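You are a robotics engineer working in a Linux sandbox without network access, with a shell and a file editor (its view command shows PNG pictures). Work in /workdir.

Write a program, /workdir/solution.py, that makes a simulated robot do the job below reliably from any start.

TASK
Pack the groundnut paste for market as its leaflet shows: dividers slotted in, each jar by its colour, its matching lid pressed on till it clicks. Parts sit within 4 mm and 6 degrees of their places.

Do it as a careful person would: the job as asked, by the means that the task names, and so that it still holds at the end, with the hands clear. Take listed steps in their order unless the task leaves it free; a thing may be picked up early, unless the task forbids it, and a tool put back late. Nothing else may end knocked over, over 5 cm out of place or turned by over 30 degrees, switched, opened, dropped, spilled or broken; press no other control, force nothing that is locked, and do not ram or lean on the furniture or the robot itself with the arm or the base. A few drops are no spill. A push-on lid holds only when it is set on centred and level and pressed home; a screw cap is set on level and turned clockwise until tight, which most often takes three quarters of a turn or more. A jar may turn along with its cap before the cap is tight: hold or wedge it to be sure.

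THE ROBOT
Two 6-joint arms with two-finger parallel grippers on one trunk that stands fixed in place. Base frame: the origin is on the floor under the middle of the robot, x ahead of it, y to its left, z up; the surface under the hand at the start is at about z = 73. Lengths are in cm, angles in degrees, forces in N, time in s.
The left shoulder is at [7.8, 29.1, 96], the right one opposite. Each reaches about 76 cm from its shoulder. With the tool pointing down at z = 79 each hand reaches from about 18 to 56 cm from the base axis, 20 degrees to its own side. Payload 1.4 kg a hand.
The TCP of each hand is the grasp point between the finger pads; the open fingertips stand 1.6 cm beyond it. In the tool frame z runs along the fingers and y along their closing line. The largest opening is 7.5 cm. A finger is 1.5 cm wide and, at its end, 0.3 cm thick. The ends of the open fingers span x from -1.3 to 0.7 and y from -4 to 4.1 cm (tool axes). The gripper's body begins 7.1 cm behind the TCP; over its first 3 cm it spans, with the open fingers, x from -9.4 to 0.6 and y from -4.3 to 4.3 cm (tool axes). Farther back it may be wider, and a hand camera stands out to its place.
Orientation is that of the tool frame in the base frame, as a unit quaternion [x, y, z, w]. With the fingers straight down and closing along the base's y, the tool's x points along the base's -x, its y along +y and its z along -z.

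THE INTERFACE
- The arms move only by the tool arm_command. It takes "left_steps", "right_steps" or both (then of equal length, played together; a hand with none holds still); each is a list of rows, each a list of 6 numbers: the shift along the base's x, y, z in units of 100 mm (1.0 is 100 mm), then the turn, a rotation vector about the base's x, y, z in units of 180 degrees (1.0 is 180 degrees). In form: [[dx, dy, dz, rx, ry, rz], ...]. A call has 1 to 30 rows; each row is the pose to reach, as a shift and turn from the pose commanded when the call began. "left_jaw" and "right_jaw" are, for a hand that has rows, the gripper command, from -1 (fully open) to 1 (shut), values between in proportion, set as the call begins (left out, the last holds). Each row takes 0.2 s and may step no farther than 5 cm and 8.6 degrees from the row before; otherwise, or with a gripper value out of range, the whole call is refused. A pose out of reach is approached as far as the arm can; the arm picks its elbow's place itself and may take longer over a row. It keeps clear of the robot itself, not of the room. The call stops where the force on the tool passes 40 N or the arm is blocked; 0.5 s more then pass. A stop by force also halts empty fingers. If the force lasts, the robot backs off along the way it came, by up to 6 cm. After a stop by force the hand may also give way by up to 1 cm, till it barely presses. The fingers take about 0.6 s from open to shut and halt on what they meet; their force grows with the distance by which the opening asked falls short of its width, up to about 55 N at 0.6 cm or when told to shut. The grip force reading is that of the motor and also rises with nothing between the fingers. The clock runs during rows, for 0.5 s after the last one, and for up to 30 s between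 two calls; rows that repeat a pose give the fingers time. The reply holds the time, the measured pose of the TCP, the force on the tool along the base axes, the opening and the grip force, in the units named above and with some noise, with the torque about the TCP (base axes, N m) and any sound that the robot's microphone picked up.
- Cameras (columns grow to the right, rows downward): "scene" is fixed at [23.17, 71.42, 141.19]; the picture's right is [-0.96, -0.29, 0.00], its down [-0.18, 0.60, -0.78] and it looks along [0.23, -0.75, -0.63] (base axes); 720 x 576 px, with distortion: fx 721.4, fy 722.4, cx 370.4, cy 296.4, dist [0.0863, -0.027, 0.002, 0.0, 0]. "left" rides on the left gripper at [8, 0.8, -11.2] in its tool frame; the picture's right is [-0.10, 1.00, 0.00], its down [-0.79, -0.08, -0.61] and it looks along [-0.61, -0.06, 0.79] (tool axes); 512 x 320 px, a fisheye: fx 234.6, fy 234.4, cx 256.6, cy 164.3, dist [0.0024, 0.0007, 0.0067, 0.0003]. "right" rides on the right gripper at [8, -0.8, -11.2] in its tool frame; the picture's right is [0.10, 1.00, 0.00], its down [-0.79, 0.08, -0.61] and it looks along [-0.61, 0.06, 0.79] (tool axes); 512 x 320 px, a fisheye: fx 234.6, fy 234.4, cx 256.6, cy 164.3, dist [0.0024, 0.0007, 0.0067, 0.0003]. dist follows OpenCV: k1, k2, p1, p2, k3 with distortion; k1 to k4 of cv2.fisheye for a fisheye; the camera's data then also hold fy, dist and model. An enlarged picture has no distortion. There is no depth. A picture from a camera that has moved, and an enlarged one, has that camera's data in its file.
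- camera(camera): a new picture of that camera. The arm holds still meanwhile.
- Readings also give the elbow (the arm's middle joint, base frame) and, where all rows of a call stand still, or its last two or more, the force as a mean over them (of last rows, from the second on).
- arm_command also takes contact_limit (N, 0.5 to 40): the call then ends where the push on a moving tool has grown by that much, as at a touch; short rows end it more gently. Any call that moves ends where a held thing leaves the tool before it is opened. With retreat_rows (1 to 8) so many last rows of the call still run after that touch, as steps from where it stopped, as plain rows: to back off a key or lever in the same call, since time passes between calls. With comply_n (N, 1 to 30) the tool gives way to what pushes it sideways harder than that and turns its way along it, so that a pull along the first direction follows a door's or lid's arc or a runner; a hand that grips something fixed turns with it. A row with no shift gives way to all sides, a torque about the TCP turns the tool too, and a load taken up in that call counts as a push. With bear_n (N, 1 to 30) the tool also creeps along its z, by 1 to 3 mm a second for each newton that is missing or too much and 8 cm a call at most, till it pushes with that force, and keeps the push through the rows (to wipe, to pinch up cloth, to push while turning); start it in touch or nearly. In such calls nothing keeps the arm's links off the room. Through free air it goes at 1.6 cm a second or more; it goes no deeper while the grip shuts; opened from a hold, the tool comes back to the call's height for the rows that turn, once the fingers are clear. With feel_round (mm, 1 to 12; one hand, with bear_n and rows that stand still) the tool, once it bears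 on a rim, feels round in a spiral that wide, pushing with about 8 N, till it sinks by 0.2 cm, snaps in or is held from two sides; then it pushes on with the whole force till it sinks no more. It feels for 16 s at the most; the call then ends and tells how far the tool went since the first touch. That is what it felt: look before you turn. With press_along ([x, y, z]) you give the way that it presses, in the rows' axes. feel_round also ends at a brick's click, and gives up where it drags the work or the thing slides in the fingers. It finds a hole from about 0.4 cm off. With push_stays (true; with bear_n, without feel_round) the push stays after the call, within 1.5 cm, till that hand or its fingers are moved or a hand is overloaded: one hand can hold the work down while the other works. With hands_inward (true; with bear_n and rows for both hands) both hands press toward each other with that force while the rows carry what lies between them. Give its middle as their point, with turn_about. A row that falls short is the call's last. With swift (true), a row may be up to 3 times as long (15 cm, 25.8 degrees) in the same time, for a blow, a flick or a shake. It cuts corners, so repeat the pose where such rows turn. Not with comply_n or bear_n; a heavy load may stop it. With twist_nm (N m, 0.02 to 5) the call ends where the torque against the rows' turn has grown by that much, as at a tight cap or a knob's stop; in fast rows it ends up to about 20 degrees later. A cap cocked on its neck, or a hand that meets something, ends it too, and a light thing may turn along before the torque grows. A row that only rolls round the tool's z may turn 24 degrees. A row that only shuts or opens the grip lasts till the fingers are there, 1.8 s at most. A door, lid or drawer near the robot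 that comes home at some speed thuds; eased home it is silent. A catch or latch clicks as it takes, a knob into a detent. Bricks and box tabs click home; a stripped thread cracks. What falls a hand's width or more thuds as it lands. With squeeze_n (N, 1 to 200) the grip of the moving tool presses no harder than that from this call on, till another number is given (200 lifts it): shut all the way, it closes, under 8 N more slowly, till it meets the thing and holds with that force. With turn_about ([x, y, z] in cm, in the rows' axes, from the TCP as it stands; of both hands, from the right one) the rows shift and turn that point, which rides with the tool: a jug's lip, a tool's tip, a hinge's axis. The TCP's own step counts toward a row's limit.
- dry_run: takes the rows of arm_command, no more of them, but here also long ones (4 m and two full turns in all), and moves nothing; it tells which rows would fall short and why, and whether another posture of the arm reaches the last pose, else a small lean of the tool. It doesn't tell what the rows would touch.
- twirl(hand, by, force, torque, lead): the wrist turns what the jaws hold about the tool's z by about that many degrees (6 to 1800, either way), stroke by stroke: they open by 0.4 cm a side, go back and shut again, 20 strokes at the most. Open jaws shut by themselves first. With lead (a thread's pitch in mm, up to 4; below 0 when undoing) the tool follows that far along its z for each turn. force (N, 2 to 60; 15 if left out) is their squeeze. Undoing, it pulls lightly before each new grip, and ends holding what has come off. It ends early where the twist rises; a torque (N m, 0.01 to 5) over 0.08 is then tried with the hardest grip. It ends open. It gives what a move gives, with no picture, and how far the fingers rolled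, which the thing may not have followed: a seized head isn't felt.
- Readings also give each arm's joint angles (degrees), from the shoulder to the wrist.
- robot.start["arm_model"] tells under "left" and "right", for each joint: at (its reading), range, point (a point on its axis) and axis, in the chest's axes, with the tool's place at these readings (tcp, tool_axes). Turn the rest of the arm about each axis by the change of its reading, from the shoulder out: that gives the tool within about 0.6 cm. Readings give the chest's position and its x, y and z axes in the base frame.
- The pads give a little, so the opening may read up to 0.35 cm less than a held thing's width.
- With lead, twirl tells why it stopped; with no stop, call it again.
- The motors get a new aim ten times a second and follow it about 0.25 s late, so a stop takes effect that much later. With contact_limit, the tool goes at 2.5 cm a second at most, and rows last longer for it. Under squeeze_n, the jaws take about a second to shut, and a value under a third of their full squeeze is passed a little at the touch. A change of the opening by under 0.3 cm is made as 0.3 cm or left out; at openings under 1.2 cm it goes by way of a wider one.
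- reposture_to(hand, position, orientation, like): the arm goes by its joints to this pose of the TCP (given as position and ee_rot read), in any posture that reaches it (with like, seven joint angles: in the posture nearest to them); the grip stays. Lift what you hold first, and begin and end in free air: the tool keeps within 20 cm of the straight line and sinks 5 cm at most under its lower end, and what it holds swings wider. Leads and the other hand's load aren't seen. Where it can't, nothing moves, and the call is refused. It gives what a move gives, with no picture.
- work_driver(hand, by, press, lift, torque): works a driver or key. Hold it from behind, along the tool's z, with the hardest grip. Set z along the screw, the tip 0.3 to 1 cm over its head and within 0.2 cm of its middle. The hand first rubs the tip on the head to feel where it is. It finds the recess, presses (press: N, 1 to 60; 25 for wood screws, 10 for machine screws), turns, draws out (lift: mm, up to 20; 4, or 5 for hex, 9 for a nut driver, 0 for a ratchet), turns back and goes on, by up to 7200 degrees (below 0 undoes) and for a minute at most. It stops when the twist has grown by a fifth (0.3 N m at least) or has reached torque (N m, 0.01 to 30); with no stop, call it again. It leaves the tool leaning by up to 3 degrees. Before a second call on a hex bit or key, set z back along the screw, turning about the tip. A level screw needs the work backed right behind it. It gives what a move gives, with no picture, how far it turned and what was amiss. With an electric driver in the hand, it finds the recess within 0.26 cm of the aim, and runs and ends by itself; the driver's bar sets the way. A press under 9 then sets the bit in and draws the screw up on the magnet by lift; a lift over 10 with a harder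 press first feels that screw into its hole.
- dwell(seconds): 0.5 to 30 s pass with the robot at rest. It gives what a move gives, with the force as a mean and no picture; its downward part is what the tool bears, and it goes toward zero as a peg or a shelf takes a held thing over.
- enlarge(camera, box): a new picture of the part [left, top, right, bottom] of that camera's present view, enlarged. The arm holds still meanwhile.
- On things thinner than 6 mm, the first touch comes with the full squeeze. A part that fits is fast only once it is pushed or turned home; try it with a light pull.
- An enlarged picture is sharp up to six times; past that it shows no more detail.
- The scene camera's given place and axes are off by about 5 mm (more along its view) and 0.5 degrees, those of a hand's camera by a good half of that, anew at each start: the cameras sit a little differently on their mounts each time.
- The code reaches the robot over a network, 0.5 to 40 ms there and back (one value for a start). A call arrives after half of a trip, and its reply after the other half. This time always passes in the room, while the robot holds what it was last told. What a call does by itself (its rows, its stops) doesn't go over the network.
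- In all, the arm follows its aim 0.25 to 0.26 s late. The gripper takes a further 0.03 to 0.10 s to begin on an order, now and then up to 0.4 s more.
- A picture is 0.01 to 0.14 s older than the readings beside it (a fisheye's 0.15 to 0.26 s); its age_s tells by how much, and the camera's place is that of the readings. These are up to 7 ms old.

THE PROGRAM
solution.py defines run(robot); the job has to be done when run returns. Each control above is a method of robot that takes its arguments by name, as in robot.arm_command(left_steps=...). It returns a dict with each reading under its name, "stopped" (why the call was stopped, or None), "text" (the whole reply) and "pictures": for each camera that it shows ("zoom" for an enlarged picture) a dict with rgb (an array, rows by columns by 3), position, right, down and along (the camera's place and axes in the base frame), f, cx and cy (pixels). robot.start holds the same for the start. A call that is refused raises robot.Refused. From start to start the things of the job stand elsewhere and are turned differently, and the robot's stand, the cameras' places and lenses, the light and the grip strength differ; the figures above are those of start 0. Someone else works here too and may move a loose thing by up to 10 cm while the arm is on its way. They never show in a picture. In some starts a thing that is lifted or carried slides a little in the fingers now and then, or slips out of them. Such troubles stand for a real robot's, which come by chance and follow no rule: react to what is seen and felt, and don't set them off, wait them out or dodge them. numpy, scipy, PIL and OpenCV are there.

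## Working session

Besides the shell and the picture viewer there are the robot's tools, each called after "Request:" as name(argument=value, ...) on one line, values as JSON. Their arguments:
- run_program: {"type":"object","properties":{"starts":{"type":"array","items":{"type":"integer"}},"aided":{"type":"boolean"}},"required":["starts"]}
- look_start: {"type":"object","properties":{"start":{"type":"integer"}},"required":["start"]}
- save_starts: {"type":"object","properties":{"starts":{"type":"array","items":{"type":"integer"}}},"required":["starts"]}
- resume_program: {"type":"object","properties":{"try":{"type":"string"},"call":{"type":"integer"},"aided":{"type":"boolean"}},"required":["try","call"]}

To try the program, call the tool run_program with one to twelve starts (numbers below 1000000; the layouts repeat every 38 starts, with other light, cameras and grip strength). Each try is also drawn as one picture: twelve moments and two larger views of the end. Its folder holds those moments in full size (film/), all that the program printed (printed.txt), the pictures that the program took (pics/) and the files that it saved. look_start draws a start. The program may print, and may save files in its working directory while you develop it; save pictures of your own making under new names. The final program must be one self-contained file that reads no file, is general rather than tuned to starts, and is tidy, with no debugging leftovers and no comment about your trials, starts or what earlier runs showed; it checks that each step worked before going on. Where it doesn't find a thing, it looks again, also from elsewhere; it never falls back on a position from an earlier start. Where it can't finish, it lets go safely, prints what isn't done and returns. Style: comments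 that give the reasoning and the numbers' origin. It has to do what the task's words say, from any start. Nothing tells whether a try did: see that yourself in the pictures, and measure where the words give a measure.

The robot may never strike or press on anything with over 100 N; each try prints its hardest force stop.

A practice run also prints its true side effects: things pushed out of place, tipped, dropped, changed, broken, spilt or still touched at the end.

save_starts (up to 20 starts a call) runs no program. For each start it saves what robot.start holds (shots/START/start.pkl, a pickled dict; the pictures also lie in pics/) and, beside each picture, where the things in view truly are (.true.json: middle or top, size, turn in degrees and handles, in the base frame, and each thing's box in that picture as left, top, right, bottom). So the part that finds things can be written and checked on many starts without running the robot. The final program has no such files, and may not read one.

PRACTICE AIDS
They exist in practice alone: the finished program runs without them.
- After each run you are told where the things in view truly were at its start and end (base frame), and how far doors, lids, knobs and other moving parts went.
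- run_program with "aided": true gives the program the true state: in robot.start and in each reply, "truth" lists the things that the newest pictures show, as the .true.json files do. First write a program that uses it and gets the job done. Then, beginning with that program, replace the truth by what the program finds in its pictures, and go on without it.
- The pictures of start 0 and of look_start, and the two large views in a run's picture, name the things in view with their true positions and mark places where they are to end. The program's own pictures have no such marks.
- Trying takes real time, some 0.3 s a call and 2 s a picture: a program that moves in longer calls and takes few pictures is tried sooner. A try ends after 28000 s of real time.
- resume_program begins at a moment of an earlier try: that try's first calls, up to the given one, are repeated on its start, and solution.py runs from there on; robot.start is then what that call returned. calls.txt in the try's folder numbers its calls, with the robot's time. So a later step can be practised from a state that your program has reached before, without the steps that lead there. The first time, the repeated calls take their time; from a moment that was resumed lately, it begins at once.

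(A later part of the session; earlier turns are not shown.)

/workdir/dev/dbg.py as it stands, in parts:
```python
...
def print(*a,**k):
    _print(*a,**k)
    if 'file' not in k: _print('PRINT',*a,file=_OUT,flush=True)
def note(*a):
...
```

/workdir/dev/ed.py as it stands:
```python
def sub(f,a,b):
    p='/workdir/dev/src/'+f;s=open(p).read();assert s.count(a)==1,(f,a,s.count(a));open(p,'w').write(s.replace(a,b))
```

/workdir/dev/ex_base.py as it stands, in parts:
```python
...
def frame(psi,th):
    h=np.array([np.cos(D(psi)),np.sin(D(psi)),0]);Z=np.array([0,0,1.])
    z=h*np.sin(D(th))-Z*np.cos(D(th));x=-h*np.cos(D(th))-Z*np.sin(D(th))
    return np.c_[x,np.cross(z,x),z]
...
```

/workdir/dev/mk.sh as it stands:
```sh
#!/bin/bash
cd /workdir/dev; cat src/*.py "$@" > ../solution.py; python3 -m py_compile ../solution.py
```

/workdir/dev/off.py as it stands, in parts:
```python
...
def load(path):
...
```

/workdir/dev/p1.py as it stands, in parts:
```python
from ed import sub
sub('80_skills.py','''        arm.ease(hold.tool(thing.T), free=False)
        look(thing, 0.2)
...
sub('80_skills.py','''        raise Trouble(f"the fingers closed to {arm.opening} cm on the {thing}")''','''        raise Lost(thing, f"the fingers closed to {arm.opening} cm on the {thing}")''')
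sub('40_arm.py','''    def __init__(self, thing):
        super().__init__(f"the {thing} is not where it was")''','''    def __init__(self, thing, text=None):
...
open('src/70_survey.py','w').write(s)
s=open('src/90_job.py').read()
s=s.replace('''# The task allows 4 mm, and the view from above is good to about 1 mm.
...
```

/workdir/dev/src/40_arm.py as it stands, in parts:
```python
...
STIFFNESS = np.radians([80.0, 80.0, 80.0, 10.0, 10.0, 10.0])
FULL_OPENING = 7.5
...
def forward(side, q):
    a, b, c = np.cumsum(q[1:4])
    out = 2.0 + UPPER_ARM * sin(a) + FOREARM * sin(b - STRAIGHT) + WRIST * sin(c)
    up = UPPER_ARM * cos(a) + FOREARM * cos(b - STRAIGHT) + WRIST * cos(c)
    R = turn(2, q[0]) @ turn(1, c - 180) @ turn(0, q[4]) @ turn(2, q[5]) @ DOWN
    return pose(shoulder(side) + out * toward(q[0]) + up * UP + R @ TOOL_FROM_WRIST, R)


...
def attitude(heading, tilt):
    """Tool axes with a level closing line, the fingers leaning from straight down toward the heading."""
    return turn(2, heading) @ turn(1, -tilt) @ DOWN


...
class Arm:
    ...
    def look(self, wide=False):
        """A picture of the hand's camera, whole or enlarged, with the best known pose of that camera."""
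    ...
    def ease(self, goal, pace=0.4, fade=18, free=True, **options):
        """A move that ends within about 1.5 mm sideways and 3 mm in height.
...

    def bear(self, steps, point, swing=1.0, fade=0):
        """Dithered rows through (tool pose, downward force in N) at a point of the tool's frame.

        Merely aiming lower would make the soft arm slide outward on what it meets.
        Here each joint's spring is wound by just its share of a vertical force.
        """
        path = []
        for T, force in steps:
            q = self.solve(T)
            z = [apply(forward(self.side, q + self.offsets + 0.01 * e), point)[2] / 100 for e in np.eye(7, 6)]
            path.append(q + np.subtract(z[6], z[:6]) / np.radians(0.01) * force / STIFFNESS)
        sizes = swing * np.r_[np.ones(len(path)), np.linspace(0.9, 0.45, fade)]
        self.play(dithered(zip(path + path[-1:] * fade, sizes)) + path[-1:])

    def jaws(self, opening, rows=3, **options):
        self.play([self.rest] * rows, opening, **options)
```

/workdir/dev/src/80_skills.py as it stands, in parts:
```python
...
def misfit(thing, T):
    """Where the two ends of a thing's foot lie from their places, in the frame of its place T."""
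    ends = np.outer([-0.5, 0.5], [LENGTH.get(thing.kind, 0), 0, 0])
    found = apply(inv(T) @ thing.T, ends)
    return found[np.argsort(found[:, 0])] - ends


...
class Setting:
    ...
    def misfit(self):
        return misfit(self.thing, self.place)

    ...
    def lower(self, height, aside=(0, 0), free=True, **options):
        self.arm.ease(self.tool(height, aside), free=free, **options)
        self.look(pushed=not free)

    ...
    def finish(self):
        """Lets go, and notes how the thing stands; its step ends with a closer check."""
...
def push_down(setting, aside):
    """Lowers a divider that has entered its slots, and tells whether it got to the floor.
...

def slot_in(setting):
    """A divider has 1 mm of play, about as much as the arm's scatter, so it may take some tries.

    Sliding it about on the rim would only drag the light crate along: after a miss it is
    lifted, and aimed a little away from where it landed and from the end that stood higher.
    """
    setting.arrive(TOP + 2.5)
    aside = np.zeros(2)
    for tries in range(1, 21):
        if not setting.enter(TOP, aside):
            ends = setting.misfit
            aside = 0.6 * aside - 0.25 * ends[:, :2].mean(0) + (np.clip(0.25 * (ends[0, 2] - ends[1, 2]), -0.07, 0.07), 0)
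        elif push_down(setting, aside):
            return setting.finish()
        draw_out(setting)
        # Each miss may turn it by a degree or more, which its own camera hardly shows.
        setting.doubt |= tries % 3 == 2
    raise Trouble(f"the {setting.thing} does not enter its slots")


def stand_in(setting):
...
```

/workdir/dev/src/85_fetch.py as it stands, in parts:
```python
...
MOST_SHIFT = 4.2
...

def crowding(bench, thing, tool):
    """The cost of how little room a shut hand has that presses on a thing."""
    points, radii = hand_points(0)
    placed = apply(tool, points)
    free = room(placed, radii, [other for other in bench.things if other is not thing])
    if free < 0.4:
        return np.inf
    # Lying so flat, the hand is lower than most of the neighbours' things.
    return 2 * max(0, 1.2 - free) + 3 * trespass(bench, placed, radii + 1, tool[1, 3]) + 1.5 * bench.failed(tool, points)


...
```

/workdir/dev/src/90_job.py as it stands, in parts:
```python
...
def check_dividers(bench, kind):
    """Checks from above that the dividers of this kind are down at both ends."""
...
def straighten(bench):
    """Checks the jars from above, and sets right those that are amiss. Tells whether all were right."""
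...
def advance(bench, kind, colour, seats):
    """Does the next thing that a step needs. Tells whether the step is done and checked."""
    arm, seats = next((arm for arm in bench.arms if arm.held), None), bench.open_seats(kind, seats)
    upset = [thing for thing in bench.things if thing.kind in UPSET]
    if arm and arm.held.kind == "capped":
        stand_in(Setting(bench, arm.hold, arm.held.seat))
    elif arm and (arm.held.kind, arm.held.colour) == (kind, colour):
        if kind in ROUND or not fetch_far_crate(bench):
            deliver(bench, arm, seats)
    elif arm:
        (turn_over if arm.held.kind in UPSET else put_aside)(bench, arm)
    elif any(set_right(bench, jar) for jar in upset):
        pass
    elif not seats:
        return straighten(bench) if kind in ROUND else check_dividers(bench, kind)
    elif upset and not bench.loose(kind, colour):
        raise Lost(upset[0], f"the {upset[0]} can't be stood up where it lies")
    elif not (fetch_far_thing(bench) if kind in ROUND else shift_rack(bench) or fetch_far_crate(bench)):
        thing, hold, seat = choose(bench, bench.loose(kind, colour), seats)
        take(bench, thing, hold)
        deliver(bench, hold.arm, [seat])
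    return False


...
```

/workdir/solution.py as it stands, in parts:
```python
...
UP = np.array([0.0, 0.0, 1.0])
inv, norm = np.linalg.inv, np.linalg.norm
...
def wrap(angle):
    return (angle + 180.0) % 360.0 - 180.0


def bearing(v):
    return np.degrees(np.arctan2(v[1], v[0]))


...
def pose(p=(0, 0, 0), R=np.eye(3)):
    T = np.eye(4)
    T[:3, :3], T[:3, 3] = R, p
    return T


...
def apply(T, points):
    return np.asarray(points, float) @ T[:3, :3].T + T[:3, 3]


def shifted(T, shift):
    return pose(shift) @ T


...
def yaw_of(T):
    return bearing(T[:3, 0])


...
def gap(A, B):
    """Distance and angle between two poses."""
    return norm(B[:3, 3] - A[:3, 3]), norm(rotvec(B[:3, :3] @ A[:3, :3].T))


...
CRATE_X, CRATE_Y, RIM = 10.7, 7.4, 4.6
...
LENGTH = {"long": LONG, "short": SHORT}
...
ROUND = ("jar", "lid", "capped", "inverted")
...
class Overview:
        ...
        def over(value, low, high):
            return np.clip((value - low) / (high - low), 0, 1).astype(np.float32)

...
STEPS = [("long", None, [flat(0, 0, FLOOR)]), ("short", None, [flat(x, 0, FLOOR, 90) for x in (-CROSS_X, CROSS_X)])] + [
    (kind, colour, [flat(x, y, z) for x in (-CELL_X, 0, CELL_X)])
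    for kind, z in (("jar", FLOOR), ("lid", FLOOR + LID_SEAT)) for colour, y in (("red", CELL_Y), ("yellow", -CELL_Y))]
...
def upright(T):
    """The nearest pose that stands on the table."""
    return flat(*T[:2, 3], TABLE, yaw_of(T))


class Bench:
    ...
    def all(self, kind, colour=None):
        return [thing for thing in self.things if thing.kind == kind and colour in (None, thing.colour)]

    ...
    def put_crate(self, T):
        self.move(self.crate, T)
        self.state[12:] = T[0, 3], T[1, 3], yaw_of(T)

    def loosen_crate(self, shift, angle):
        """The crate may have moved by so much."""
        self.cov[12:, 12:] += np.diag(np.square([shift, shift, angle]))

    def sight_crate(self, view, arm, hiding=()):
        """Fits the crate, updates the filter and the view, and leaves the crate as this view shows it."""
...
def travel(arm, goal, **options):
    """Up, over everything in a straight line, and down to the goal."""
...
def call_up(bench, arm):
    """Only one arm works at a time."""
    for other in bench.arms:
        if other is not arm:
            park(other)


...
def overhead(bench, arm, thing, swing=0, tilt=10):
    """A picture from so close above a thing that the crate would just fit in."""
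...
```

```bash
cd /workdir/dev; f(){ n=$(grep -n "$2" ../runs/$1/log.txt | head -1 | cut -d: -f1); sed -n "$((n-$3)),$((n+$4))p" ../runs/$1/log.txt | cut -c1-170; echo; }; f 059_start281 TROUBLE 16 8;  f 059_start299 "TROUBLE the crate" 10 3
```

```text
    [306] held yellow lid score 0.77 n 27 z 1.5 [ 0.    6.04  0.   -0.14  0.02  0.36]
    [307] yellow jar score 0.36 n 54 z 2.1 [ 0.    0.    0.   -0.73 -0.13 -0.01]
     misfit [-0.32 -0.42  3.49 -0.32 -0.42  3.49] 7.8 TRUE [-0.42 -0.69  3.4 ] tilt 9 dz 1.2 EST [-0.37 -0.51  3.48] 710
    [308] crate0 score 0.67 n 23 z 0.5 [ 0.1   0.06 -0.15 -0.   -0.06  0.  ]
    [309] held yellow lid score 0.84 n 30 z 0.5 [ 0.    0.17  0.    0.02 -0.01  0.03]
    [310] yellow jar score 0.39 n 56 z 0.4 [0.   0.   0.   0.01 0.03 0.  ]
     misfit [-0.24 -0.38  4.55 -0.24 -0.38  4.55] 0.5 TRUE [-0.29 -0.5   4.6 ] tilt 0 dz 0.1 EST [-0.23 -0.37  4.55] 713
    [311] crate0 score 0.69 n 56 z 0.7 [-0.04  0.05 -0.13  0.09 -0.04 -0.06]
    [312] held yellow lid score 0.71 n 28 z 0.3 [ 0.   -0.03  0.    0.    0.    0.02]
     misfit [0.24 0.42 1.65 0.24 0.42 1.65] 0.6 TRUE [0.13 0.18 1.6 ] tilt 1 dz -0.0 EST [0.24 0.41 1.64] 716
    [313] crate0 score 0.68 n 61 z 0.7 [-0.03  0.05 -0.12  0.1   0.09 -0.05]
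    [314] held yellow lid score 0.16 n 7 z 0.3 [ 0.   -0.42  0.   -0.1  -0.   -0.07]
     misfit [-0.11  0.05  0.37 -0.11  0.05  0.37] 0.7 TRUE [0.09 0.05 0.2 ] tilt 0 dz 0.1 EST [-0.11  0.06  0.37] 719
    [315] crate0 score 0.75 n 34 z 0.5 [ 0.03 -0.05 -0.04 -0.08  0.06  0.03]
    [316] yellow lid score 0.41 n 32 z 1.3 [ 0.38 -0.28  0.   -0.02 -0.01 -0.23]
PRINT Trouble: the yellow lid is not where it was.
TROUBLE the yellow lid is not where it was [('advance', 2675), ('deliver', 2614), ('cap', 2149), ('sight', 1177)] call 723
    [317] crate0 score 0.77 n 486 z 1.3 [ 0.48 -0.03  0.38  0.11  0.17  0.01]
    [318] crate0 score 0.82 n 351 z 1.2 [ 0.07 -0.19 -0.06 -0.21 -0.05 -0.05]
    [319] crate0 score 0.88 n 440 z 1.6 [ 0.08 -0.04 -0.09 -0.19 -0.26 -0.01]
    [320] yellow lid score 0.87 n 74 z 0.4 [-1.16 -0.07  0.    0.07  0.05 -0.23]
PLAN yellow lid [61.61 -0.41] [-6.6 -3.3] right 41 0.0 28 9.0 call 741
    [321] crate0 score 0.75 n 112 z 0.7 [-0.05  0.08  0.01 -0.05  0.09 -0.11]
    [322] crate0 score 0.75 n 103 z 0.8 [ 0.01 -0.1  -0.36  0.06 -0.02 -0.01]
    [323] crate0 score 0.62 n 79 z 1.0 [-0.04 -0.11 -0.38  0.07 -0.06  0.01]

PLAN fix [61.4   4.02] [6.6 3.3] left 37 0.0 -25 1.8072909319299661 call 901
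    [374] crate0 score 0.67 n 94 z 2.7 [-0.19  0.09 -0.05  0.38 -0.32  0.  ]
    [375] crate0 score 0.53 n 100 z 1.9 [-0.09 -0.07  0.31  0.28 -0.03  0.18]
    [376] crate0 score 0.59 n 59 z 1.1 [-0.22  0.14  0.    0.11 -0.01  0.11]
  take miss [-0.25  0.07 -0.31]
  grip 5.32
    [377] crate1 score 0.60 n 58 z 0.4 [-0.4   0.12 -0.08  0.06 -0.02  0.07]
     misfit [0.03 0.42 0.02 0.03 0.42 0.02] 0.4 TRUE [-0.05  0.22  0.  ] tilt 0 dz 0.0 EST [0.04 0.4  0.02] 914
    [378] crate0 score 0.43 n 71 z 0.7 [-0.09 -0.02  0.55  0.02 -0.01  0.  ]
PRINT Trouble: the crate is not where it was.
TROUBLE the crate is not where it was [('centre', 2107), ('lower', 1985), ('look', 1941), ('sight_crate', 1154)] call 918
    [379] spot crate score 0.50 n 463 z 0.7 [ 0.22 -0.16  0.11 -0.94  0.38 -0.35]
    [380] spot crate score 0.50 n 454 z 1.8 [ 0.17 -0.22  5.08  0.9  -0.47 -0.35]
    [381] spot crate score 0.15 n 198 z 1.6 [-1.74  0.14 -0.65  1.43 -0.55 -1.18]
```

```bash
cd /workdir/dev; cat res.sh; cat x_res.py; for r in 281 291 297 273 275; do grep "^PLAN fix" ../runs/059_start$r/log.txt | head -1; done
```

```text
#!/bin/bash
# res.sh nsteps run_start:call ... : build a solution that resumes from the snapshot whose clock matches; nsteps 0 = fetching only
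N=$1; shift; D=""
for x in "$@"; do r=${x%:*}; c=${x#*:}; t=$(sed -n "${c}p" /workdir/runs/$r/calls.txt | cut -d' ' -f2); D="$D$t:'/workdir/runs/$r/s$c.pkl',"; done
cat > /workdir/dev/x_res.py <<F
def _r(robot):
    D={$D};b=unsnap(robot,D[min(D,key=lambda t:abs(t-robot.start['clock']))])
    for l in [t for t in b.all('lid') if t.seat is not None]:
        j=min(b.all('jar'),key=lambda j:gap(j.seat,l.seat)[0]);c=Thing('capped',j.T,j.colour,b.crate);c.seat=j.seat
        b.things=[t for t in b.things if t not in(l,j)]+[c]
    for t in b.packed():
        if t.kind not in ROUND: t.T=b.crate.T@t.seat
    if not $N: globals()['advance']=lambda b,*a:(put_aside(b,next(a for a in b.arms if a.held)) and False) if any(a.held for a in b.arms) else not fetch_far_thing(b)
    try:
        for st in [st for st in STEPS if b.open_seats(st[0],st[2]) and b.loose(st[0],st[1])][:$N or 1]: pack(b,*st)
    except Trouble as t: print('Not finished',t)
    for a in b.arms: park(a)
run=guarded(_r)
F
/workdir/dev/mk.sh dbg.py x_res.py
def _r(robot):
    D={791.4:'/workdir/runs/055_start154/s394.pkl',};b=unsnap(robot,D[min(D,key=lambda t:abs(t-robot.start['clock']))])
    for l in [t for t in b.all('lid') if t.seat is not None]:
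        j=min(b.all('jar'),key=lambda j:gap(j.seat,l.seat)[0]);c=Thing('capped',j.T,j.colour,b.crate);c.seat=j.seat
        b.things=[t for t in b.things if t not in(l,j)]+[c]
    for t in b.packed():
        if t.kind not in ROUND: t.T=b.crate.T@t.seat
    if not 2: globals()['advance']=lambda b,*a:(put_aside(b,next(a for a in b.arms if a.held)) and False) if any(a.held for a in b.arms) else not fetch_far_thing(b)
    try:
        for st in [st for st in STEPS if b.open_seats(st[0],st[2]) and b.loose(st[0],st[1])][:2 or 1]: pack(b,*st)
    except Trouble as t: print('Not finished',t)
    for a in b.arms: park(a)
run=guarded(_r)
PLAN fix [58.6  -5.82] [-6.6  3.3] right 32 0.0 25 1.08 call 956
PLAN fix [49.31 -7.42] [6.6 3.3] right 12 0.0 -2 0.37 call 825
PLAN fix [54.16 13.91] [-6.6  3.3] left 19 0.0 -38 0.32666666666666666 call 874
PLAN fix [54.25 -4.27] [-6.6  3.3] right 26 0.0 28 0.44 call 802
PLAN fix [54.56  9.01] [-6.6  3.3] left 19 0.0 -23 0.16 call 974
```

```bash
cd /workdir/dev; cat > t_ed.py <<'EOF'
from ed import sub
sub('40_arm.py','''    def bear(self, steps, point, swing=1.0, fade=0):
        """Dithered rows through (tool pose, downward force in N) at a point of the tool's frame.

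        Merely aiming lower would make the soft arm slide outward on what it meets.
        Here each joint's spring is wound by just its share of a vertical force.
        """''','''    def bear(self, steps, point, swing=1.0, fade=0, way=-UP):
        """Dithered rows through (tool pose, force in N along the way) at a point of the tool's frame.

        Merely aiming beyond what it meets would make the soft arm slide aside on it.
        Here each joint's spring is wound by just its share of the force.
        """''')
sub('40_arm.py','''            z = [apply(forward(self.side, q + self.offsets + 0.01 * e), point)[2] / 100 for e in np.eye(7, 6)]
            path.append(q + np.subtract(z[6], z[:6]) / np.radians(0.01) * force / STIFFNESS)''',
'''            gone = [apply(forward(self.side, q + self.offsets + 0.01 * e), point) @ way / 100 for e in np.eye(7, 6)]
            path.append(q + np.subtract(gone[:6], gone[6]) / np.radians(0.01) * force / STIFFNESS)''')
sub('80_skills.py','''    aside = np.zeros(2)
    setting.look(pushed=True)
    for attempt in range(4):
        if norm(setting.misfit[0, :2]) < 0.15:
            break
        if attempt:
            aside = np.clip(aside - 0.5 * setting.misfit[0, :2], -0.25, 0.25)
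        setting.arm.ease(setting.tool(0.9, aside), fade=8, free=False)
        setting.lower(-0.2, aside, fade=12, free=False)
    setting.finish()
''','''    aside = np.zeros(2)
    # The jar is down at each look, so if a low camera loses the full crate, the check from above can take over.
    with contextlib.suppress(Lost):
        setting.look(pushed=True)
        for attempt in range(4):
            if norm(setting.misfit[0, :2]) < 0.15:
                break
            if attempt:
                aside = np.clip(aside - 0.5 * setting.misfit[0, :2], -0.25, 0.25)
            setting.arm.ease(setting.tool(0.9, aside), fade=8, free=False)
            setting.lower(-0.2, aside, fade=12, free=False)
    setting.finish()
''')
sub('80_skills.py','''        elif push_down(setting, aside):
            return setting.finish()
''','''        elif push_down(setting, aside):
            slide_back(setting)
            return setting.finish()
''')
sub('80_skills.py','''def slot_in(setting):
''','''def slide_back(setting):
    """The swings walk the light crate toward the robot and into the rack. A divider that is down serves to undo that."""
    bench, away = setting.bench, (setting.planned - setting.bench.crate.T)[:3, 3] * [1, 1, 0]
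    if norm(away) > 0.6 and gap(bench.home, bench.crate.T)[0] > 2.5:
        setting.arm.ease(shifted(setting.arm.aim, away), pace=0.15, fade=10, free=False)
        bench.put_crate(shifted(upright(bench.crate.T), away))
        bench.loosen_crate(0.4, 1.5)
        note("SLID BACK", away)


def slot_in(setting):
''')
sub('85_fetch.py','''def crowding(bench, thing, tool):
''','''def push_back(bench):
    """Setting things in walks the crate toward the robot, so in the end it may have to be pushed back. Tells whether it was.

    Shut fingers push on the middle of a wall; at a lean of 43 degrees their backs lie flat against it.
    """
    crate, tip = bench.crate, (-0.4, 0, 1.55)
    now = upright(crate.T)
    away = (bench.home - now)[:3, 3]
    if norm(away) < MOST_SHIFT + 0.2 or crate.fixes > 6:
        return False
    way, half = max(((s * now[:3, i], half) for i, half in enumerate((CRATE_X, CRATE_Y)) for s in (-1, 1)),
                    key=lambda wall: wall[0] @ away)
    length, ways = min(way @ away, norm(away) - 2.5), []
    for arm, tilt, swing in itertools.product(bench.arms, (43, 47), range(-30, 31, 10)):
        R = attitude(bearing(way) + swing, tilt)
        tool = pose(now[:3, 3] + (RIM - 1.2) * UP - half * way - R @ tip, R)
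        slack = min(arm.slack(shifted(tool, shift)) for shift in (-2 * way, 7 * UP, length * way))
        if slack > 0:
            ways.append((abs(swing) / 30 + max(0, 15 - slack) / 6 + crowding(bench, crate, shifted(tool, -2 * way)), arm, tool))
    cost, arm, tool = min(ways, key=lambda entry: entry[0], default=(np.inf, None, None))
    if cost == np.inf:
        return False
    note("PLAN", "push back", away[:2], np.r_[bearing(way), length, cost], arm.name, 43)
    crate.fixes += 1
    call_up(bench, arm)
    travel(arm, shifted(tool, 4 * UP - 2 * way), opening=0, squeeze_n=20)
    arm.ease(shifted(tool, -1.5 * way), fade=12)
    arm.ease(shifted(tool, -0.3 * way), pace=0.2, fade=4, free=False)
    gone, force = 0, 0
    # The force is raised for as long as the fingers lag.
    for _ in range(10):
        aim, more = min(gone + 1, length), min(force + 2, 16)
        arm.bear([(shifted(tool, (gone + t * (aim - gone)) * way), force + t * (more - force)) for t in np.linspace(0.1, 1, 12)],
                 tip, swing=0.6, way=way)
        gone = (apply(arm.tool, tip) - apply(tool, tip)) @ way
        force = more - 2 * (gone > aim - 0.5)
        note("push", round(aim, 2), more, (apply(arm.tool, tip) - apply(tool, tip)), round(gone, 2))
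        if gone > length - 0.3:
            break
    bench.put_crate(shifted(now, max(0, gone) * way))
    bench.loosen_crate(1.0, 4.0)
    arm.ease(shifted(tool, (gone - 2) * way + UP), fade=4, free=False)
    arm.ease(shifted(tool, (gone - 2) * way + 7 * UP), pace=0.8, fade=4, free=False)
    arm.jaws(FULL_OPENING)
    bench.sight_crate(overhead(bench, arm, crate), arm)
    note("DONE", (bench.home - upright(crate.T))[:2, 3], wrap(yaw_of(crate.T) - yaw_of(now)))
    return True


def crowding(bench, thing, tool):
''')
sub('90_job.py','''    elif not seats:
        return straighten(bench) if kind in ROUND else check_dividers(bench, kind)
''','''    elif not seats and kind in LENGTH:
        return check_dividers(bench, kind)
    elif not seats:
        return (bench.all("lid") or not push_back(bench)) and straighten(bench)
''')
EOF
python3 t_ed.py
cat > res2.sh <<'EOF'
#!/bin/bash
# res2.sh run_start:call ... : resume the last step
./res.sh 1 "$@"; sed -i 's/for st in \[st for st in STEPS.*: pack/for st in STEPS[-1:]: pack/' x_res.py; ./mk.sh dbg.py x_res.py
EOF
chmod +x res2.sh; ./res2.sh 059_start281:956 059_start291:825 059_start297:874 059_start273:802 059_start275:974; grep -n "pack(b" x_res.py
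cat > t_pb.py <<'EOF'
import off,sys
from off import *
class Stop(Exception): pass
import solution as S
for f in sys.argv[1:]:
    b=load(f);G=push_back.__globals__
    G['note']=lambda *a:print(*a)
    def cu(*a): raise Stop
    G['call_up']=cu
    try: print(f,push_back(b))
    except Stop: pass
EOF
cat off.py | head -20
```

```text
10:        for st in STEPS[-1:]: pack(b,*st)
from lib import *
import pickle,json
def note(*a):
    if len(a)>1 and isinstance(a[1],Fit): FITS.append(a)
import lib;lib.note=note;FITS=[]
SEATS=[s for x in STEPS for s in x[2]]
_P={}
def pic(run,at):
    if run not in _P: _P[run]=[(f,json.load(open(f))) for f in glob.glob(f'{run}/pics/*_zoom.json')]
    f,p=min(_P[run],key=lambda e:norm(e[1]['position']-at));return dict(p,rgb=cv2.imread(f[:-4]+'png')[:,:,::-1])
def load(path):
    d=pickle.load(open(path,'rb'));b=Bench.__new__(Bench);b.state=d['state'];b.cov=d['cov'];b.zone=d['zone'];b.arms=[];b.failures=[];b.blanks=[];b.home=d['home'][0] if isinstance(d['home'],list) else d['home']
    b.things=[Thing(k,T,c) for k,T,c,_,_ in d['things']];b.crate=b.all('crate')[0]
    for t,(_,_,_,c,s) in zip(b.things,d['things']): t.carrier=None if c is None else b.things[c];t.seat=None if s is None else SEATS[s]
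    for i,(name,x) in enumerate(zip(('left','right'),d['arms'])):
        a=Arm.__new__(Arm);a.name=name;a.side=1-2*i;a.offsets=b.state[6*i:6*i+6];(a.rest,a.unsure,a.mount,a.given_mount,h,a.grip,ho)=x
        a.joints=a.rest;a.opening=7.5;a.views=[];a.held=None if h is None else b.things[h];a.hold=ho and Hold(ho[0],(a,ho[1],ho[2]),ho[3]);b.arms.append(a)
    if 'arm' not in d: return b
    a=b.arms[d['arm']=='right'];a.joints=d['joints'];a.opening=d['opening']
    v=View(pic(os.path.dirname(path),(forward(a.side,a.joints)@a.given_mount)[:3,3]));v.joints=d['joints'];a.place(v)
```

Request:
resume_program(try="059_start281", call=956, aided=true)

```text
start 281: the program ran to its end; ended at 2311 s after 187 calls; force stops 0; side effects: none; picture: runs/060_start281/film.png
truly, at the start (base frame, cm): market crate middle [61.0, -0.6, 75.3], turned 174.0 degrees; long divider middle [41.5, 2.0, 75.6], turned -75.0 degrees; short divider middle [33.4, -0.2, 75.6], turned -75.0 degrees; short divider middle [37.5, 0.9, 75.6], turned -75.0 degrees; smooth paste jar middle [63.2, 16.4, 76.1], turned -128.0 degrees; smooth paste jar middle [53.9, 26.9, 76.1], turned -80.0 degrees; smooth paste jar middle [42.0, 18.5, 76.1], turned -86.0 degrees; crunchy paste jar middle [67.0, 28.1, 76.1], turned -33.0 degrees; crunchy paste jar middle [54.3, 16.0, 76.1], turned -101.0 degrees; crunchy paste jar middle [40.4, 27.0, 76.1], turned -73.0 degrees; jar lid middle [71.4, -28.6, 73.8], turned -129.0 degrees; jar lid middle [54.4, -20.0, 73.8], turned 23.0 degrees; jar lid middle [40.3, -25.1, 73.8], turned 40.0 degrees; jar lid middle [63.3, -19.9, 73.8], turned 12.0 degrees; jar lid middle [54.4, -29.8, 73.8], turned 14.0 degrees; jar lid middle [43.9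, -12.6, 73.8], turned -3.0 degrees
truly, at the end (base frame, cm): market crate middle [58.9, -2.4, 75.3], turned 150.0 degrees; long divider middle [58.8, -2.4, 75.6], turned -30.0 degrees; short divider middle [61.7, -4.0, 75.6], turned -120.0 degrees; short divider middle [56.0, -0.8, 75.6], turned -121.0 degrees; smooth paste jar middle [60.6, 0.6, 76.9], turned 164.0 degrees; smooth paste jar middle [66.2, -2.8, 76.9], turned -166.0 degrees; smooth paste jar middle [54.9, 3.9, 76.9], turned -66.0 degrees; crunchy paste jar middle [57.2, -5.1, 76.9], turned -108.0 degrees; crunchy paste jar middle [51.5, -1.8, 76.9], turned -154.0 degrees; crunchy paste jar middle [62.8, -8.5, 76.9], turned -151.0 degrees; jar lid middle [66.2, -2.8, 79.7], turned -100.0 degrees; jar lid middle [60.6, 0.6, 79.6], turned 53.0 degrees; jar lid middle [54.9, 3.9, 79.6], turned 69.0 degrees; jar lid middle [57.2, -5.1, 79.6], turned 29.0 degrees; jar lid middle [62.9, -8.5, 79.7], turned 143.0 degrees; jar lid middle [51.5, -1.8, 79.6], turned -28.0 degrees
```

```bash
cd /workdir/dev; grep -v "score\|misfit\|take miss\|grip " ../runs/060_start281/log.txt | cut -c1-170
```

```text
PLAN push back [ 6.32 -0.74] [-30.15   3.87   0.  ] left 43 call 956
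  push 1 2 [ 0.09 -0.01 -0.45] 0.08
  push 1.08 4 [ 0.66 -0.38 -0.01] 0.76
  push 1.76 4 [ 1.03 -0.59 -0.25] 1.18
  push 2.18 6 [ 2.69 -1.64  1.2 ] 3.15
  push 3.87 6 [ 4.07 -2.5   1.05] 4.77
  DONE [1.86 1.7 ] 0.07734607744859545
INSPECT  c[1 -4 0][1 -3] c[0 0 0][0 1] c[3 -3 0][3 -2] c[-3 -2 0][-2 -2] c[4 2 0][4 2] c[3 0 0][4 0]
PLAN fix [62.86 -8.55] [-6.6  3.3] right 37 0.0 21 1.78 call 985
  DONE red jar with its lid [0.02 0.09 0.09 0.02 0.09 0.09] 2089.8
PLAN fix [51.01 -1.6 ] [6.6 3.3] right 26 0.0 32 0.44 call 1014
  DONE red jar with its lid [ 0.02 -0.01  0.02  0.02 -0.01  0.02] 2153.9
PLAN fix [66.24 -3.11] [-6.6 -3.3] right 49 0.0 34 3.5433333333333334 call 1050
  DONE yellow jar with its lid [-0.1  -0.46 -0.02 -0.1  -0.46 -0.02] 2200.3
PLAN fix [59.87  0.37] [ 0.  -3.3] right 37 0.0 29 2.632257206903711 call 1079
  DONE yellow jar with its lid [ 0.03 -0.13 -0.01  0.03 -0.13 -0.01] 2230.4
PLAN fix [54.3   3.86] [ 6.6 -3.3] left 26 0.0 -48 0.6693637342160491 call 1100
  DONE yellow jar with its lid [ 0.02 -0.09  0.01  0.02 -0.09  0.01] 2270.0
INSPECT  c[1 0 0][2 0] c[0 0 0][1 -1] c[0 0 0][1 -1] c[0 0 0][1 0] c[1 0 0][0 -1] c[0 -1 0][0 -2]
JUDGE 15  l1/-0 s1/-0 s1/-0 j2/0 j1/0 j2/0 j2/0 j2/0 j2/0 l1/1 l2/-0 l2/-0 l2/-0 l1/1 l2/-0
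END calls 1143 clock 2311.1 real 1915 cpu 19
```

```bash
cd /workdir/dev; wc -l src/*; cat src/85_fetch.py
```

```text
    32 src/00_head.py
   214 src/10_geom.py
   137 src/20_shapes.py
   264 src/30_vision.py
   118 src/35_search.py
   252 src/40_arm.py
   197 src/50_world.py
   208 src/60_plan.py
   297 src/70_survey.py
   458 src/80_skills.py
   355 src/85_fetch.py
    99 src/87_upset.py
   180 src/90_job.py
  2811 total


# ---------------------------------------------------------------------------
# Bringing near what stands too far
# ---------------------------------------------------------------------------

# The costs of holds that lean by about 37, 48 and 53 degrees. Beyond the first, the camera looks too flat
# to find a slot; beyond the second, to judge a grasp well; at the third it all but touches the table.
HARD_SLOT, HARD_TAKE, FLAT_TAKE = 2.2, 6.0, 8.0
NO_HOLD = 20.0
# Nothing may end over 5 cm from where it stood.
MOST_SHIFT = 4.2
# Where the crate's walls are whole, between the slots.
WALLS = ([flat(x, s * (CRATE_Y - WIDTH["wall"] / 2), 0) for x in (-CELL_X, 0, CELL_X) for s in (-1, 1)]
         + [flat(s * (CRATE_X - WIDTH["wall"] / 2), y, 0, 90) for y in (-CELL_Y, CELL_Y) for s in (-1, 1)])


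def effort(bench, thing, T, opening, keys=None):
    return min((hold.cost for hold in best_holds(bench, thing, T, opening, keys).values()), default=NO_HOLD)


def slot_effort(bench, T):
    """The cost of the hardest divider still to go in, were the crate at T."""
    costs, held = [], {arm.held: arm.hold for arm in bench.arms}
    for kind, _, seats in STEPS[:2]:
        for divider, seat in zip(bench.loose(kind), bench.open_seats(kind, seats)):
            # The crate must not bar the way to the rack either, even if the map is 1 cm off.
            with bench.imagine(bench.crate, shifted(T, unit((divider.T - T)[:3, 3]))):
                keys = best_holds(bench, divider, divider.T, TAKE[kind])
            with bench.imagine(bench.crate, T):
                keys = [held[divider].key] if divider in held else best_holds(bench, divider, divider.T, TAKE[kind], keys)
                costs.append(effort(bench, divider, T @ seat, LEAVE[kind], keys))
    return max(costs)


def later_effort(bench, thing, T):
    """The cost of taking a jar or lid at T once the other jars are all in the crate."""
    with bench.only([other for other in bench.things if other.kind != "jar"] + [Thing("load", bench.crate.T)]):
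        return effort(bench, thing, T, FULL_OPENING)


def footprint(thing):
    """Points that cover a thing's foot, 1 cm up."""
    x, y, _ = np.max([solid.corners for solid in thing.hull], axis=(0, 1))
    return apply(thing.T, [JAR_R * toward(a) + UP for a in range(0, 360, 30)] if thing.kind in ROUND
                 else list(itertools.product(np.linspace(-x, x, 15), np.linspace(-y, y, 11), [1])))


def way_is_free(bench, thing, goal):
    """Whether a thing can slide there with all that stands in it. Jars and lids need 1 cm to spare, for the fingers."""
    family = bench.family(thing)
    foot = apply(inv(thing.T), np.vstack([footprint(member) for member in family]))
    swept = np.vstack([apply(between(thing.T, goal, t), foot) for t in np.linspace(0.3, 1, 8)])
    return all(distance(swept, [other]).min() > (1 if other.kind in ROUND else 0.3)
               for other in bench.things if other not in family)


def wall_hold(bench, goal):
    """The best hold of one of the crate's walls that also works at the goal: (wall, hold)."""
    ways, keys = [(np.inf, None, None)], [(arm, tilt, 0.0) for arm in bench.arms if not arm.held for tilt in TILTS]
    for place in WALLS:
        wall = Thing("wall", bench.crate.T @ place, carrier=bench.crate)
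        takes = best_holds(bench, wall, wall.T, TAKE["wall"], keys)
        with bench.imagine(bench.crate, goal):
            leaves = best_holds(bench, wall, goal @ place, LEAVE["wall"], list(takes))
        cost, first, second = cheapest(takes, leaves)
        if first and abs(wrap(first.heading - second.heading)) < 45:
            ways.append((cost, wall, first))
    return min(ways, key=lambda way: way[0])[1:]


def crate_goals(bench):
    """Where the crate can slide to, turned by up to 24 degrees from how it stood at first: (cost, goal)."""
    for length, angle, yaw in itertools.product((1.5, 3, MOST_SHIFT), range(90, 271, 20), range(-24, 25, 8)):
        goal = shifted(bench.home, length * toward(angle)) @ flat(0, 0, 0, yaw)
        shift, turning = gap(bench.crate.T, goal)
        if (shift > 1 or turning > 4) and way_is_free(bench, bench.crate, goal):
            yield length / 20 + abs(yaw) / 60, goal


def slide(bench, handle, hold, goal):
    """Slides the crate by a wall, or the rack by a divider."""
    arm, carrier = hold.arm, handle.carrier
    note("PLAN", "shift " + carrier.kind, (goal - carrier.T)[:2, 3], np.array([wrap(yaw_of(goal) - yaw_of(carrier.T))]), hold.arm.name, hold.tilt)
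    motion = goal @ inv(upright(carrier.T))
    grip(bench, handle, hold)
    try:
        handle.carrier = carrier
        carrier.fixes += 1
        arm.ease(motion @ arm.aim, pace=0.3, fade=8, free=False)
    finally:
        bench.move(carrier, motion @ carrier.T)
        let_go(arm, LEAVE[handle.kind])


def shift_crate(bench, goals):
    """Slides the crate to the first of these goals that a hand can bring it to. Tells whether there was one."""
    for goal in goals:
        wall, hold = wall_hold(bench, goal)
        if hold:
            with bench.only(bench.things + [wall]):
                slide(bench, wall, hold, goal)
            bench.put_crate(goal)
            bench.loosen_crate(1.0, 4.0)
            bench.sight_crate(overhead(bench, hold.arm, bench.crate), hold.arm)
            note("DONE", gap(upright(bench.crate.T), goal))
            return True
    return False


def shift_rack(bench):
    """Slides the rack once, if it stands too close to the robot, or to a crate that has to come nearer.

    Tells whether it did.
    """
    rack, = bench.all("rack")
    dividers = bench.family(rack)[1:]
    if rack.fixes or not dividers:
        return False
    if rack.T[0, 3] < SLAB_X + 15:
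        # The map may be 1.5 cm off.
        with bench.imagine(rack, shifted(rack.T, -1.5 * toward(0))):
            needed = any(effort(bench, divider, divider.T, TAKE[divider.kind]) == NO_HOLD for divider in dividers)
        angles = 0, 20, -20
    else:
        # An open hand needs 4 cm beside a divider.
        needed = (distance(footprint(bench.crate), dividers).min() < MOST_SHIFT + 4
                  and slot_effort(bench, upright(bench.crate.T)) > HARD_SLOT)
        angles = 180, 160, 200, 140, 220
    if not needed:
        return False
    goals = [shifted(upright(rack.T), MOST_SHIFT * toward(angle)) for angle in angles]
    ways = [(divider, hold) for divider in dividers for hold in best_holds(bench, divider, divider.T, TAKE[divider.kind]).values()]
    if not ways:
        return False
    divider, hold = min(ways, key=lambda way: way[1].cost)
    slide(bench, divider, hold, next((goal for goal in goals if way_is_free(bench, rack, goal)), goals[0]))
    bench.sight([hold.arm.look()], rack, 0.6)
    note("DONE", rack.T[:2, 3])
    return True


def fetch_far_crate(bench):
    """A hand can lean along a divider only, which adds little reach across it. Tells whether the crate was moved."""
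    now = slot_effort(bench, upright(bench.crate.T))
    if now < HARD_SLOT:
        return False
    ranked = sorted(((cost + slot_effort(bench, goal), goal) for cost, goal in crate_goals(bench)), key=lambda entry: entry[0])
    note("hardest", now, [round(cost, 1) for cost, _ in ranked[:3]])
    return shift_crate(bench, [goal for cost, goal in ranked if cost < now - 0.5])


def push_back(bench):
    """Setting things in walks the crate toward the robot, so in the end it may have to be pushed back. Tells whether it was.

    Shut fingers push on the middle of a wall; at a lean of 43 degrees their backs lie flat against it.
    """
    crate, tip = bench.crate, (-0.4, 0, 1.55)
    now = upright(crate.T)
    away = (bench.home - now)[:3, 3]
    if norm(away) < MOST_SHIFT + 0.2 or crate.fixes > 6:
        return False
    way, half = max(((s * now[:3, i], half) for i, half in enumerate((CRATE_X, CRATE_Y)) for s in (-1, 1)),
                    key=lambda wall: wall[0] @ away)
    length, ways = min(way @ away, norm(away) - 2.5), []
    for arm, tilt, swing in itertools.product(bench.arms, (43, 47), range(-30, 31, 10)):
        R = attitude(bearing(way) + swing, tilt)
        tool = pose(now[:3, 3] + (RIM - 1.2) * UP - half * way - R @ tip, R)
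        slack = min(arm.slack(shifted(tool, shift)) for shift in (-2 * way, 7 * UP, length * way))
        if slack > 0:
            ways.append((abs(swing) / 30 + max(0, 15 - slack) / 6 + crowding(bench, crate, shifted(tool, -2 * way)), arm, tool))
    cost, arm, tool = min(ways, key=lambda entry: entry[0], default=(np.inf, None, None))
    if cost == np.inf:
        return False
    note("PLAN", "push back", away[:2], np.r_[bearing(way), length, cost], arm.name, 43)
    crate.fixes += 1
    call_up(bench, arm)
    travel(arm, shifted(tool, 4 * UP - 2 * way), opening=0, squeeze_n=20)
    arm.ease(shifted(tool, -1.5 * way), fade=12)
    arm.ease(shifted(tool, -0.3 * way), pace=0.2, fade=4, free=False)
    gone, force = 0, 0
    # The force is raised for as long as the fingers lag.
    for _ in range(10):
        aim, more = min(gone + 1, length), min(force + 2, 16)
        arm.bear([(shifted(tool, (gone + t * (aim - gone)) * way), force + t * (more - force)) for t in np.linspace(0.1, 1, 12)],
                 tip, swing=0.6, way=way)
        gone = (apply(arm.tool, tip) - apply(tool, tip)) @ way
        force = more - 2 * (gone > aim - 0.5)
        note("push", round(aim, 2), more, (apply(arm.tool, tip) - apply(tool, tip)), round(gone, 2))
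        if gone > length - 0.3:
            break
    bench.put_crate(shifted(now, max(0, gone) * way))
    bench.loosen_crate(1.0, 4.0)
    arm.ease(shifted(tool, (gone - 2) * way + UP), fade=4, free=False)
    arm.ease(shifted(tool, (gone - 2) * way + 7 * UP), pace=0.8, fade=4, free=False)
    arm.jaws(FULL_OPENING)
    bench.sight_crate(overhead(bench, arm, crate), arm)
    note("DONE", (bench.home - upright(crate.T))[:2, 3], wrap(yaw_of(crate.T) - yaw_of(now)))
    return True


def crowding(bench, thing, tool):
    """The cost of how little room a shut hand has that presses on a thing."""
    points, radii = hand_points(0)
    placed = apply(tool, points)
    free = room(placed, radii, [other for other in bench.things if other is not thing])
    if free < 0.4:
        return np.inf
    # Lying so flat, the hand is lower than most of the neighbours' things.
    return 2 * max(0, 1.2 - free) + 3 * trespass(bench, placed, radii + 1, tool[1, 3]) + 1.5 * bench.failed(tool, points)


def touches(bench, thing, spot):
    """The ways to lay shut fingertips on this spot: (cost, arm and roll, tool pose).

    Rolled on its side the hand can lie much flatter, as its camera is then clear
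    of the table; and a finger's flat end draws a thing along, where its corner slips.
    """
    ways = []
    for arm, roll, tilt, swing in itertools.product(bench.arms, (-87, 87), range(36, 73, 4), range(-48, 49, 8)):
        R = attitude(bearing(spot - shoulder(arm.side)) + swing, tilt) @ turn(2, roll)
        tool = pose(spot - R @ fingertip(R), R)
        slack = arm.slack(tool)
        if slack > 0:
            ways.append((abs(tilt - 58) / 12 + abs(swing) / 60 + max(0, 10 - slack) / 6, (arm, roll), tool))
    ways = [(strain + crowding(bench, thing, tool), key, tool) for strain, key, tool in ways]
    return [way for way in ways if way[0] < np.inf]


def stroke(bench, thing, shift):
    """The best way to press on a jar or lid all along a shift: (cost, arm, first tool pose, last tool pose)."""
    top, best = upright(thing.T)[:3, 3] + thing.height * UP, (np.inf, None, None, None)
    # A jar is pressed on the side that trails, which keeps it from toppling. A lid is
    # low enough to be pressed short of its middle, but from 1 cm on it would tip.
    outward = unit((top - shoulder(nearest_arm(bench, thing).side)) * [1, 1, 0])
    for short, way in [(1.5, unit(shift))] if thing.kind == "jar" else [(short, outward) for short in (0, 0.5, 1.0)]:
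        starts = touches(bench, thing, top - short * way)
        ends = touches(bench, thing, top - short * way + shift) if starts else []
        pairs = [(short + (cost + other_cost) / 2 + gap(first, last)[1] / 30, key[0], first, last)
                 for cost, key, first in starts for other_cost, other_key, last in ends if key == other_key]
        for cost, arm, first, last in sorted(pairs, key=lambda pair: pair[0])[:20]:
            if cost < best[0]:
                cost += max(crowding(bench, thing, between(first, last, t)) for t in (0.2, 0.4, 0.6, 0.8))
                best = min(best, (cost, arm, first, last), key=lambda entry: entry[0])
        if best[0] < short + 2:
            break
    return best


def plan_drag(bench, thing):
    """How to drag a jar or lid to where it can be taken: (arm, first tool pose, last tool pose), or None."""
    ranked, best = [], (np.inf, None)
    for length, angle in itertools.product((4, 7, 10, 13), range(80, 281, 20)):
        goal = shifted(thing.T, length * toward(angle))
        if way_is_free(bench, thing, goal):
            cost = min(later_effort(bench, thing, goal), effort(bench, thing, goal, FULL_OPENING) + RELAY_COST)
            ranked.append((cost + length / 10, length * toward(angle)))
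    for cost, shift in sorted(ranked, key=lambda entry: entry[0]):
        if cost > min(FLAT_TAKE + RELAY_COST, best[0] - 1):
            break
        strain, *way = stroke(bench, thing, shift)
        best = min(best, (cost + strain, way), key=lambda entry: entry[0])
    return best[1]


def draw_along(bench, thing, arm, first, last):
    """Presses with 5 N and looks after each centimetre, as fingers that slid to a lid's edge would flip it."""
    tip = fingertip(first[:3, :3])
    # Without dither, which would let the fingers walk over it.
    arm.bear([(first, force) for force in np.linspace(0, 5, 6)], tip, swing=0)
    bench.sight([arm.look()], thing, 0.4, lean=2, lift=0.4)
    lead = thing.T[:3, 3] - apply(arm.tool, tip)
    for part in np.linspace(0, 1, 3 * round(gap(first, last)[0]) + 1)[1:].reshape(-1, 3):
        before = apply(arm.tool, tip)
        arm.bear([(between(first, last, t), 5) for t in part], tip, swing=0)
        thing.T = shifted(thing.T, apply(arm.tool, tip) - before)
        bench.sight([arm.look()], thing, 0.4, lean=3, lift=0.2)
        slip = norm((thing.T[:3, 3] - apply(arm.tool, tip) - lead)[:2])
        note("slip", round(slip, 2), round(tilt_of(thing.T), 1), apply(arm.tool, tip))
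        if slip > 0.7 or tilt_of(thing.T) > 9:
            raise Trouble(f"the {thing} does not follow the fingers")


def drag(bench, thing, arm, first, last):
    """Shut fingertips reach 5 cm farther than a grasp, and draw along what they press on."""
    note("PLAN", "drag", thing.T[:2, 3], (last - first)[:2, 3], arm.name, round(180 - tilt_of(first)), round(180 - tilt_of(last)))
    call_up(bench, arm)
    travel(arm, raised(first, 7), opening=FULL_OPENING)
    mapped = thing.T
    bench.sight([arm.look()], thing, 1.0)
    first, last = (shifted(tool, (thing.T - mapped)[:3, 3] * [1, 1, 0] - 0.3 * UP) for tool in (first, last))
    bench.failures.append(first)
    arm.jaws(0, rows=7, squeeze_n=20)
    arm.ease(raised(first, 1.5), fade=12)
    arm.ease(first, pace=0.15, fade=4, free=False)
    try:
        draw_along(bench, thing, arm, first, last)
        bench.failures.pop()
    finally:
        thing.T = upright(thing.T)
        arm.ease(raised(arm.tool, 7), fade=4, free=False)
        arm.jaws(FULL_OPENING)
    bench.sight([arm.look()], thing, 1.0)
    note("DONE", thing.T[:2, 3])


def put_aside(bench, arm):
    _, _, hold, spot = relay(bench, arm.held, {arm.hold.key: arm.hold})
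    if not hold:
        raise Trouble(f"there is no room to put the {arm.held} down")
    set_down(bench, hold, spot)


def carry_aside(bench, thing, hold):
    note("PLAN", "fetch", thing.T[:2, 3], np.r_[hold.cost], hold.arm.name, hold.tilt)
    take(bench, thing, hold)
    put_aside(bench, hold.arm)


def way_to_fetch(bench, thing, later):
    """A move that makes a thing easier to take than the cost `later`, as a function and its arguments; or None."""
    takes = best_holds(bench, thing, thing.T, FULL_OPENING)
    now = easiest(takes).cost if takes else NO_HOLD
    # A dragged jar may topple, so any hold at all is better for it.
    plan = (now > FLAT_TAKE if thing.kind == "lid" else not takes) and plan_drag(bench, thing)
    if plan:
        return drag, plan
    hold = now < later - 1 and relay(bench, thing, takes)[1]
    return (carry_aside, (hold,)) if hold else None


def ways_made(bench, thing):
    """Places for the crate that would let a hand by to a thing behind it, the farthest from that thing first."""
    def space(goal):
        return distance(thing.T[None, :3, 3] - 4 * toward(0) + UP, [Thing("crate", goal)])[0]

    for _, goal in sorted(crate_goals(bench), key=lambda entry: entry[0] - space(entry[1]))[:12]:
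        with bench.imagine(bench.crate, goal):
            works = way_to_fetch(bench, thing, NO_HOLD) or later_effort(bench, thing, thing.T) < NO_HOLD
        if works:
            yield goal


def fetch_far_thing(bench):
    """Brings near a jar or lid that is too far, or that the full crate would bar. Tells whether it moved anything."""
    barred = []
    for thing in [thing for thing in bench.things if thing.kind in ROUND and not thing.carrier]:
        later = later_effort(bench, thing, thing.T)
        way = later > HARD_TAKE and way_to_fetch(bench, thing, later)
        if way:
            way[0](bench, thing, *way[1])
            return True
        if later == NO_HOLD and distance(thing.T[None, :3, 3] + UP, [bench.crate])[0] < 14:
            barred.append(thing)
    return any(shift_crate(bench, ways_made(bench, thing)) for thing in barred)
```

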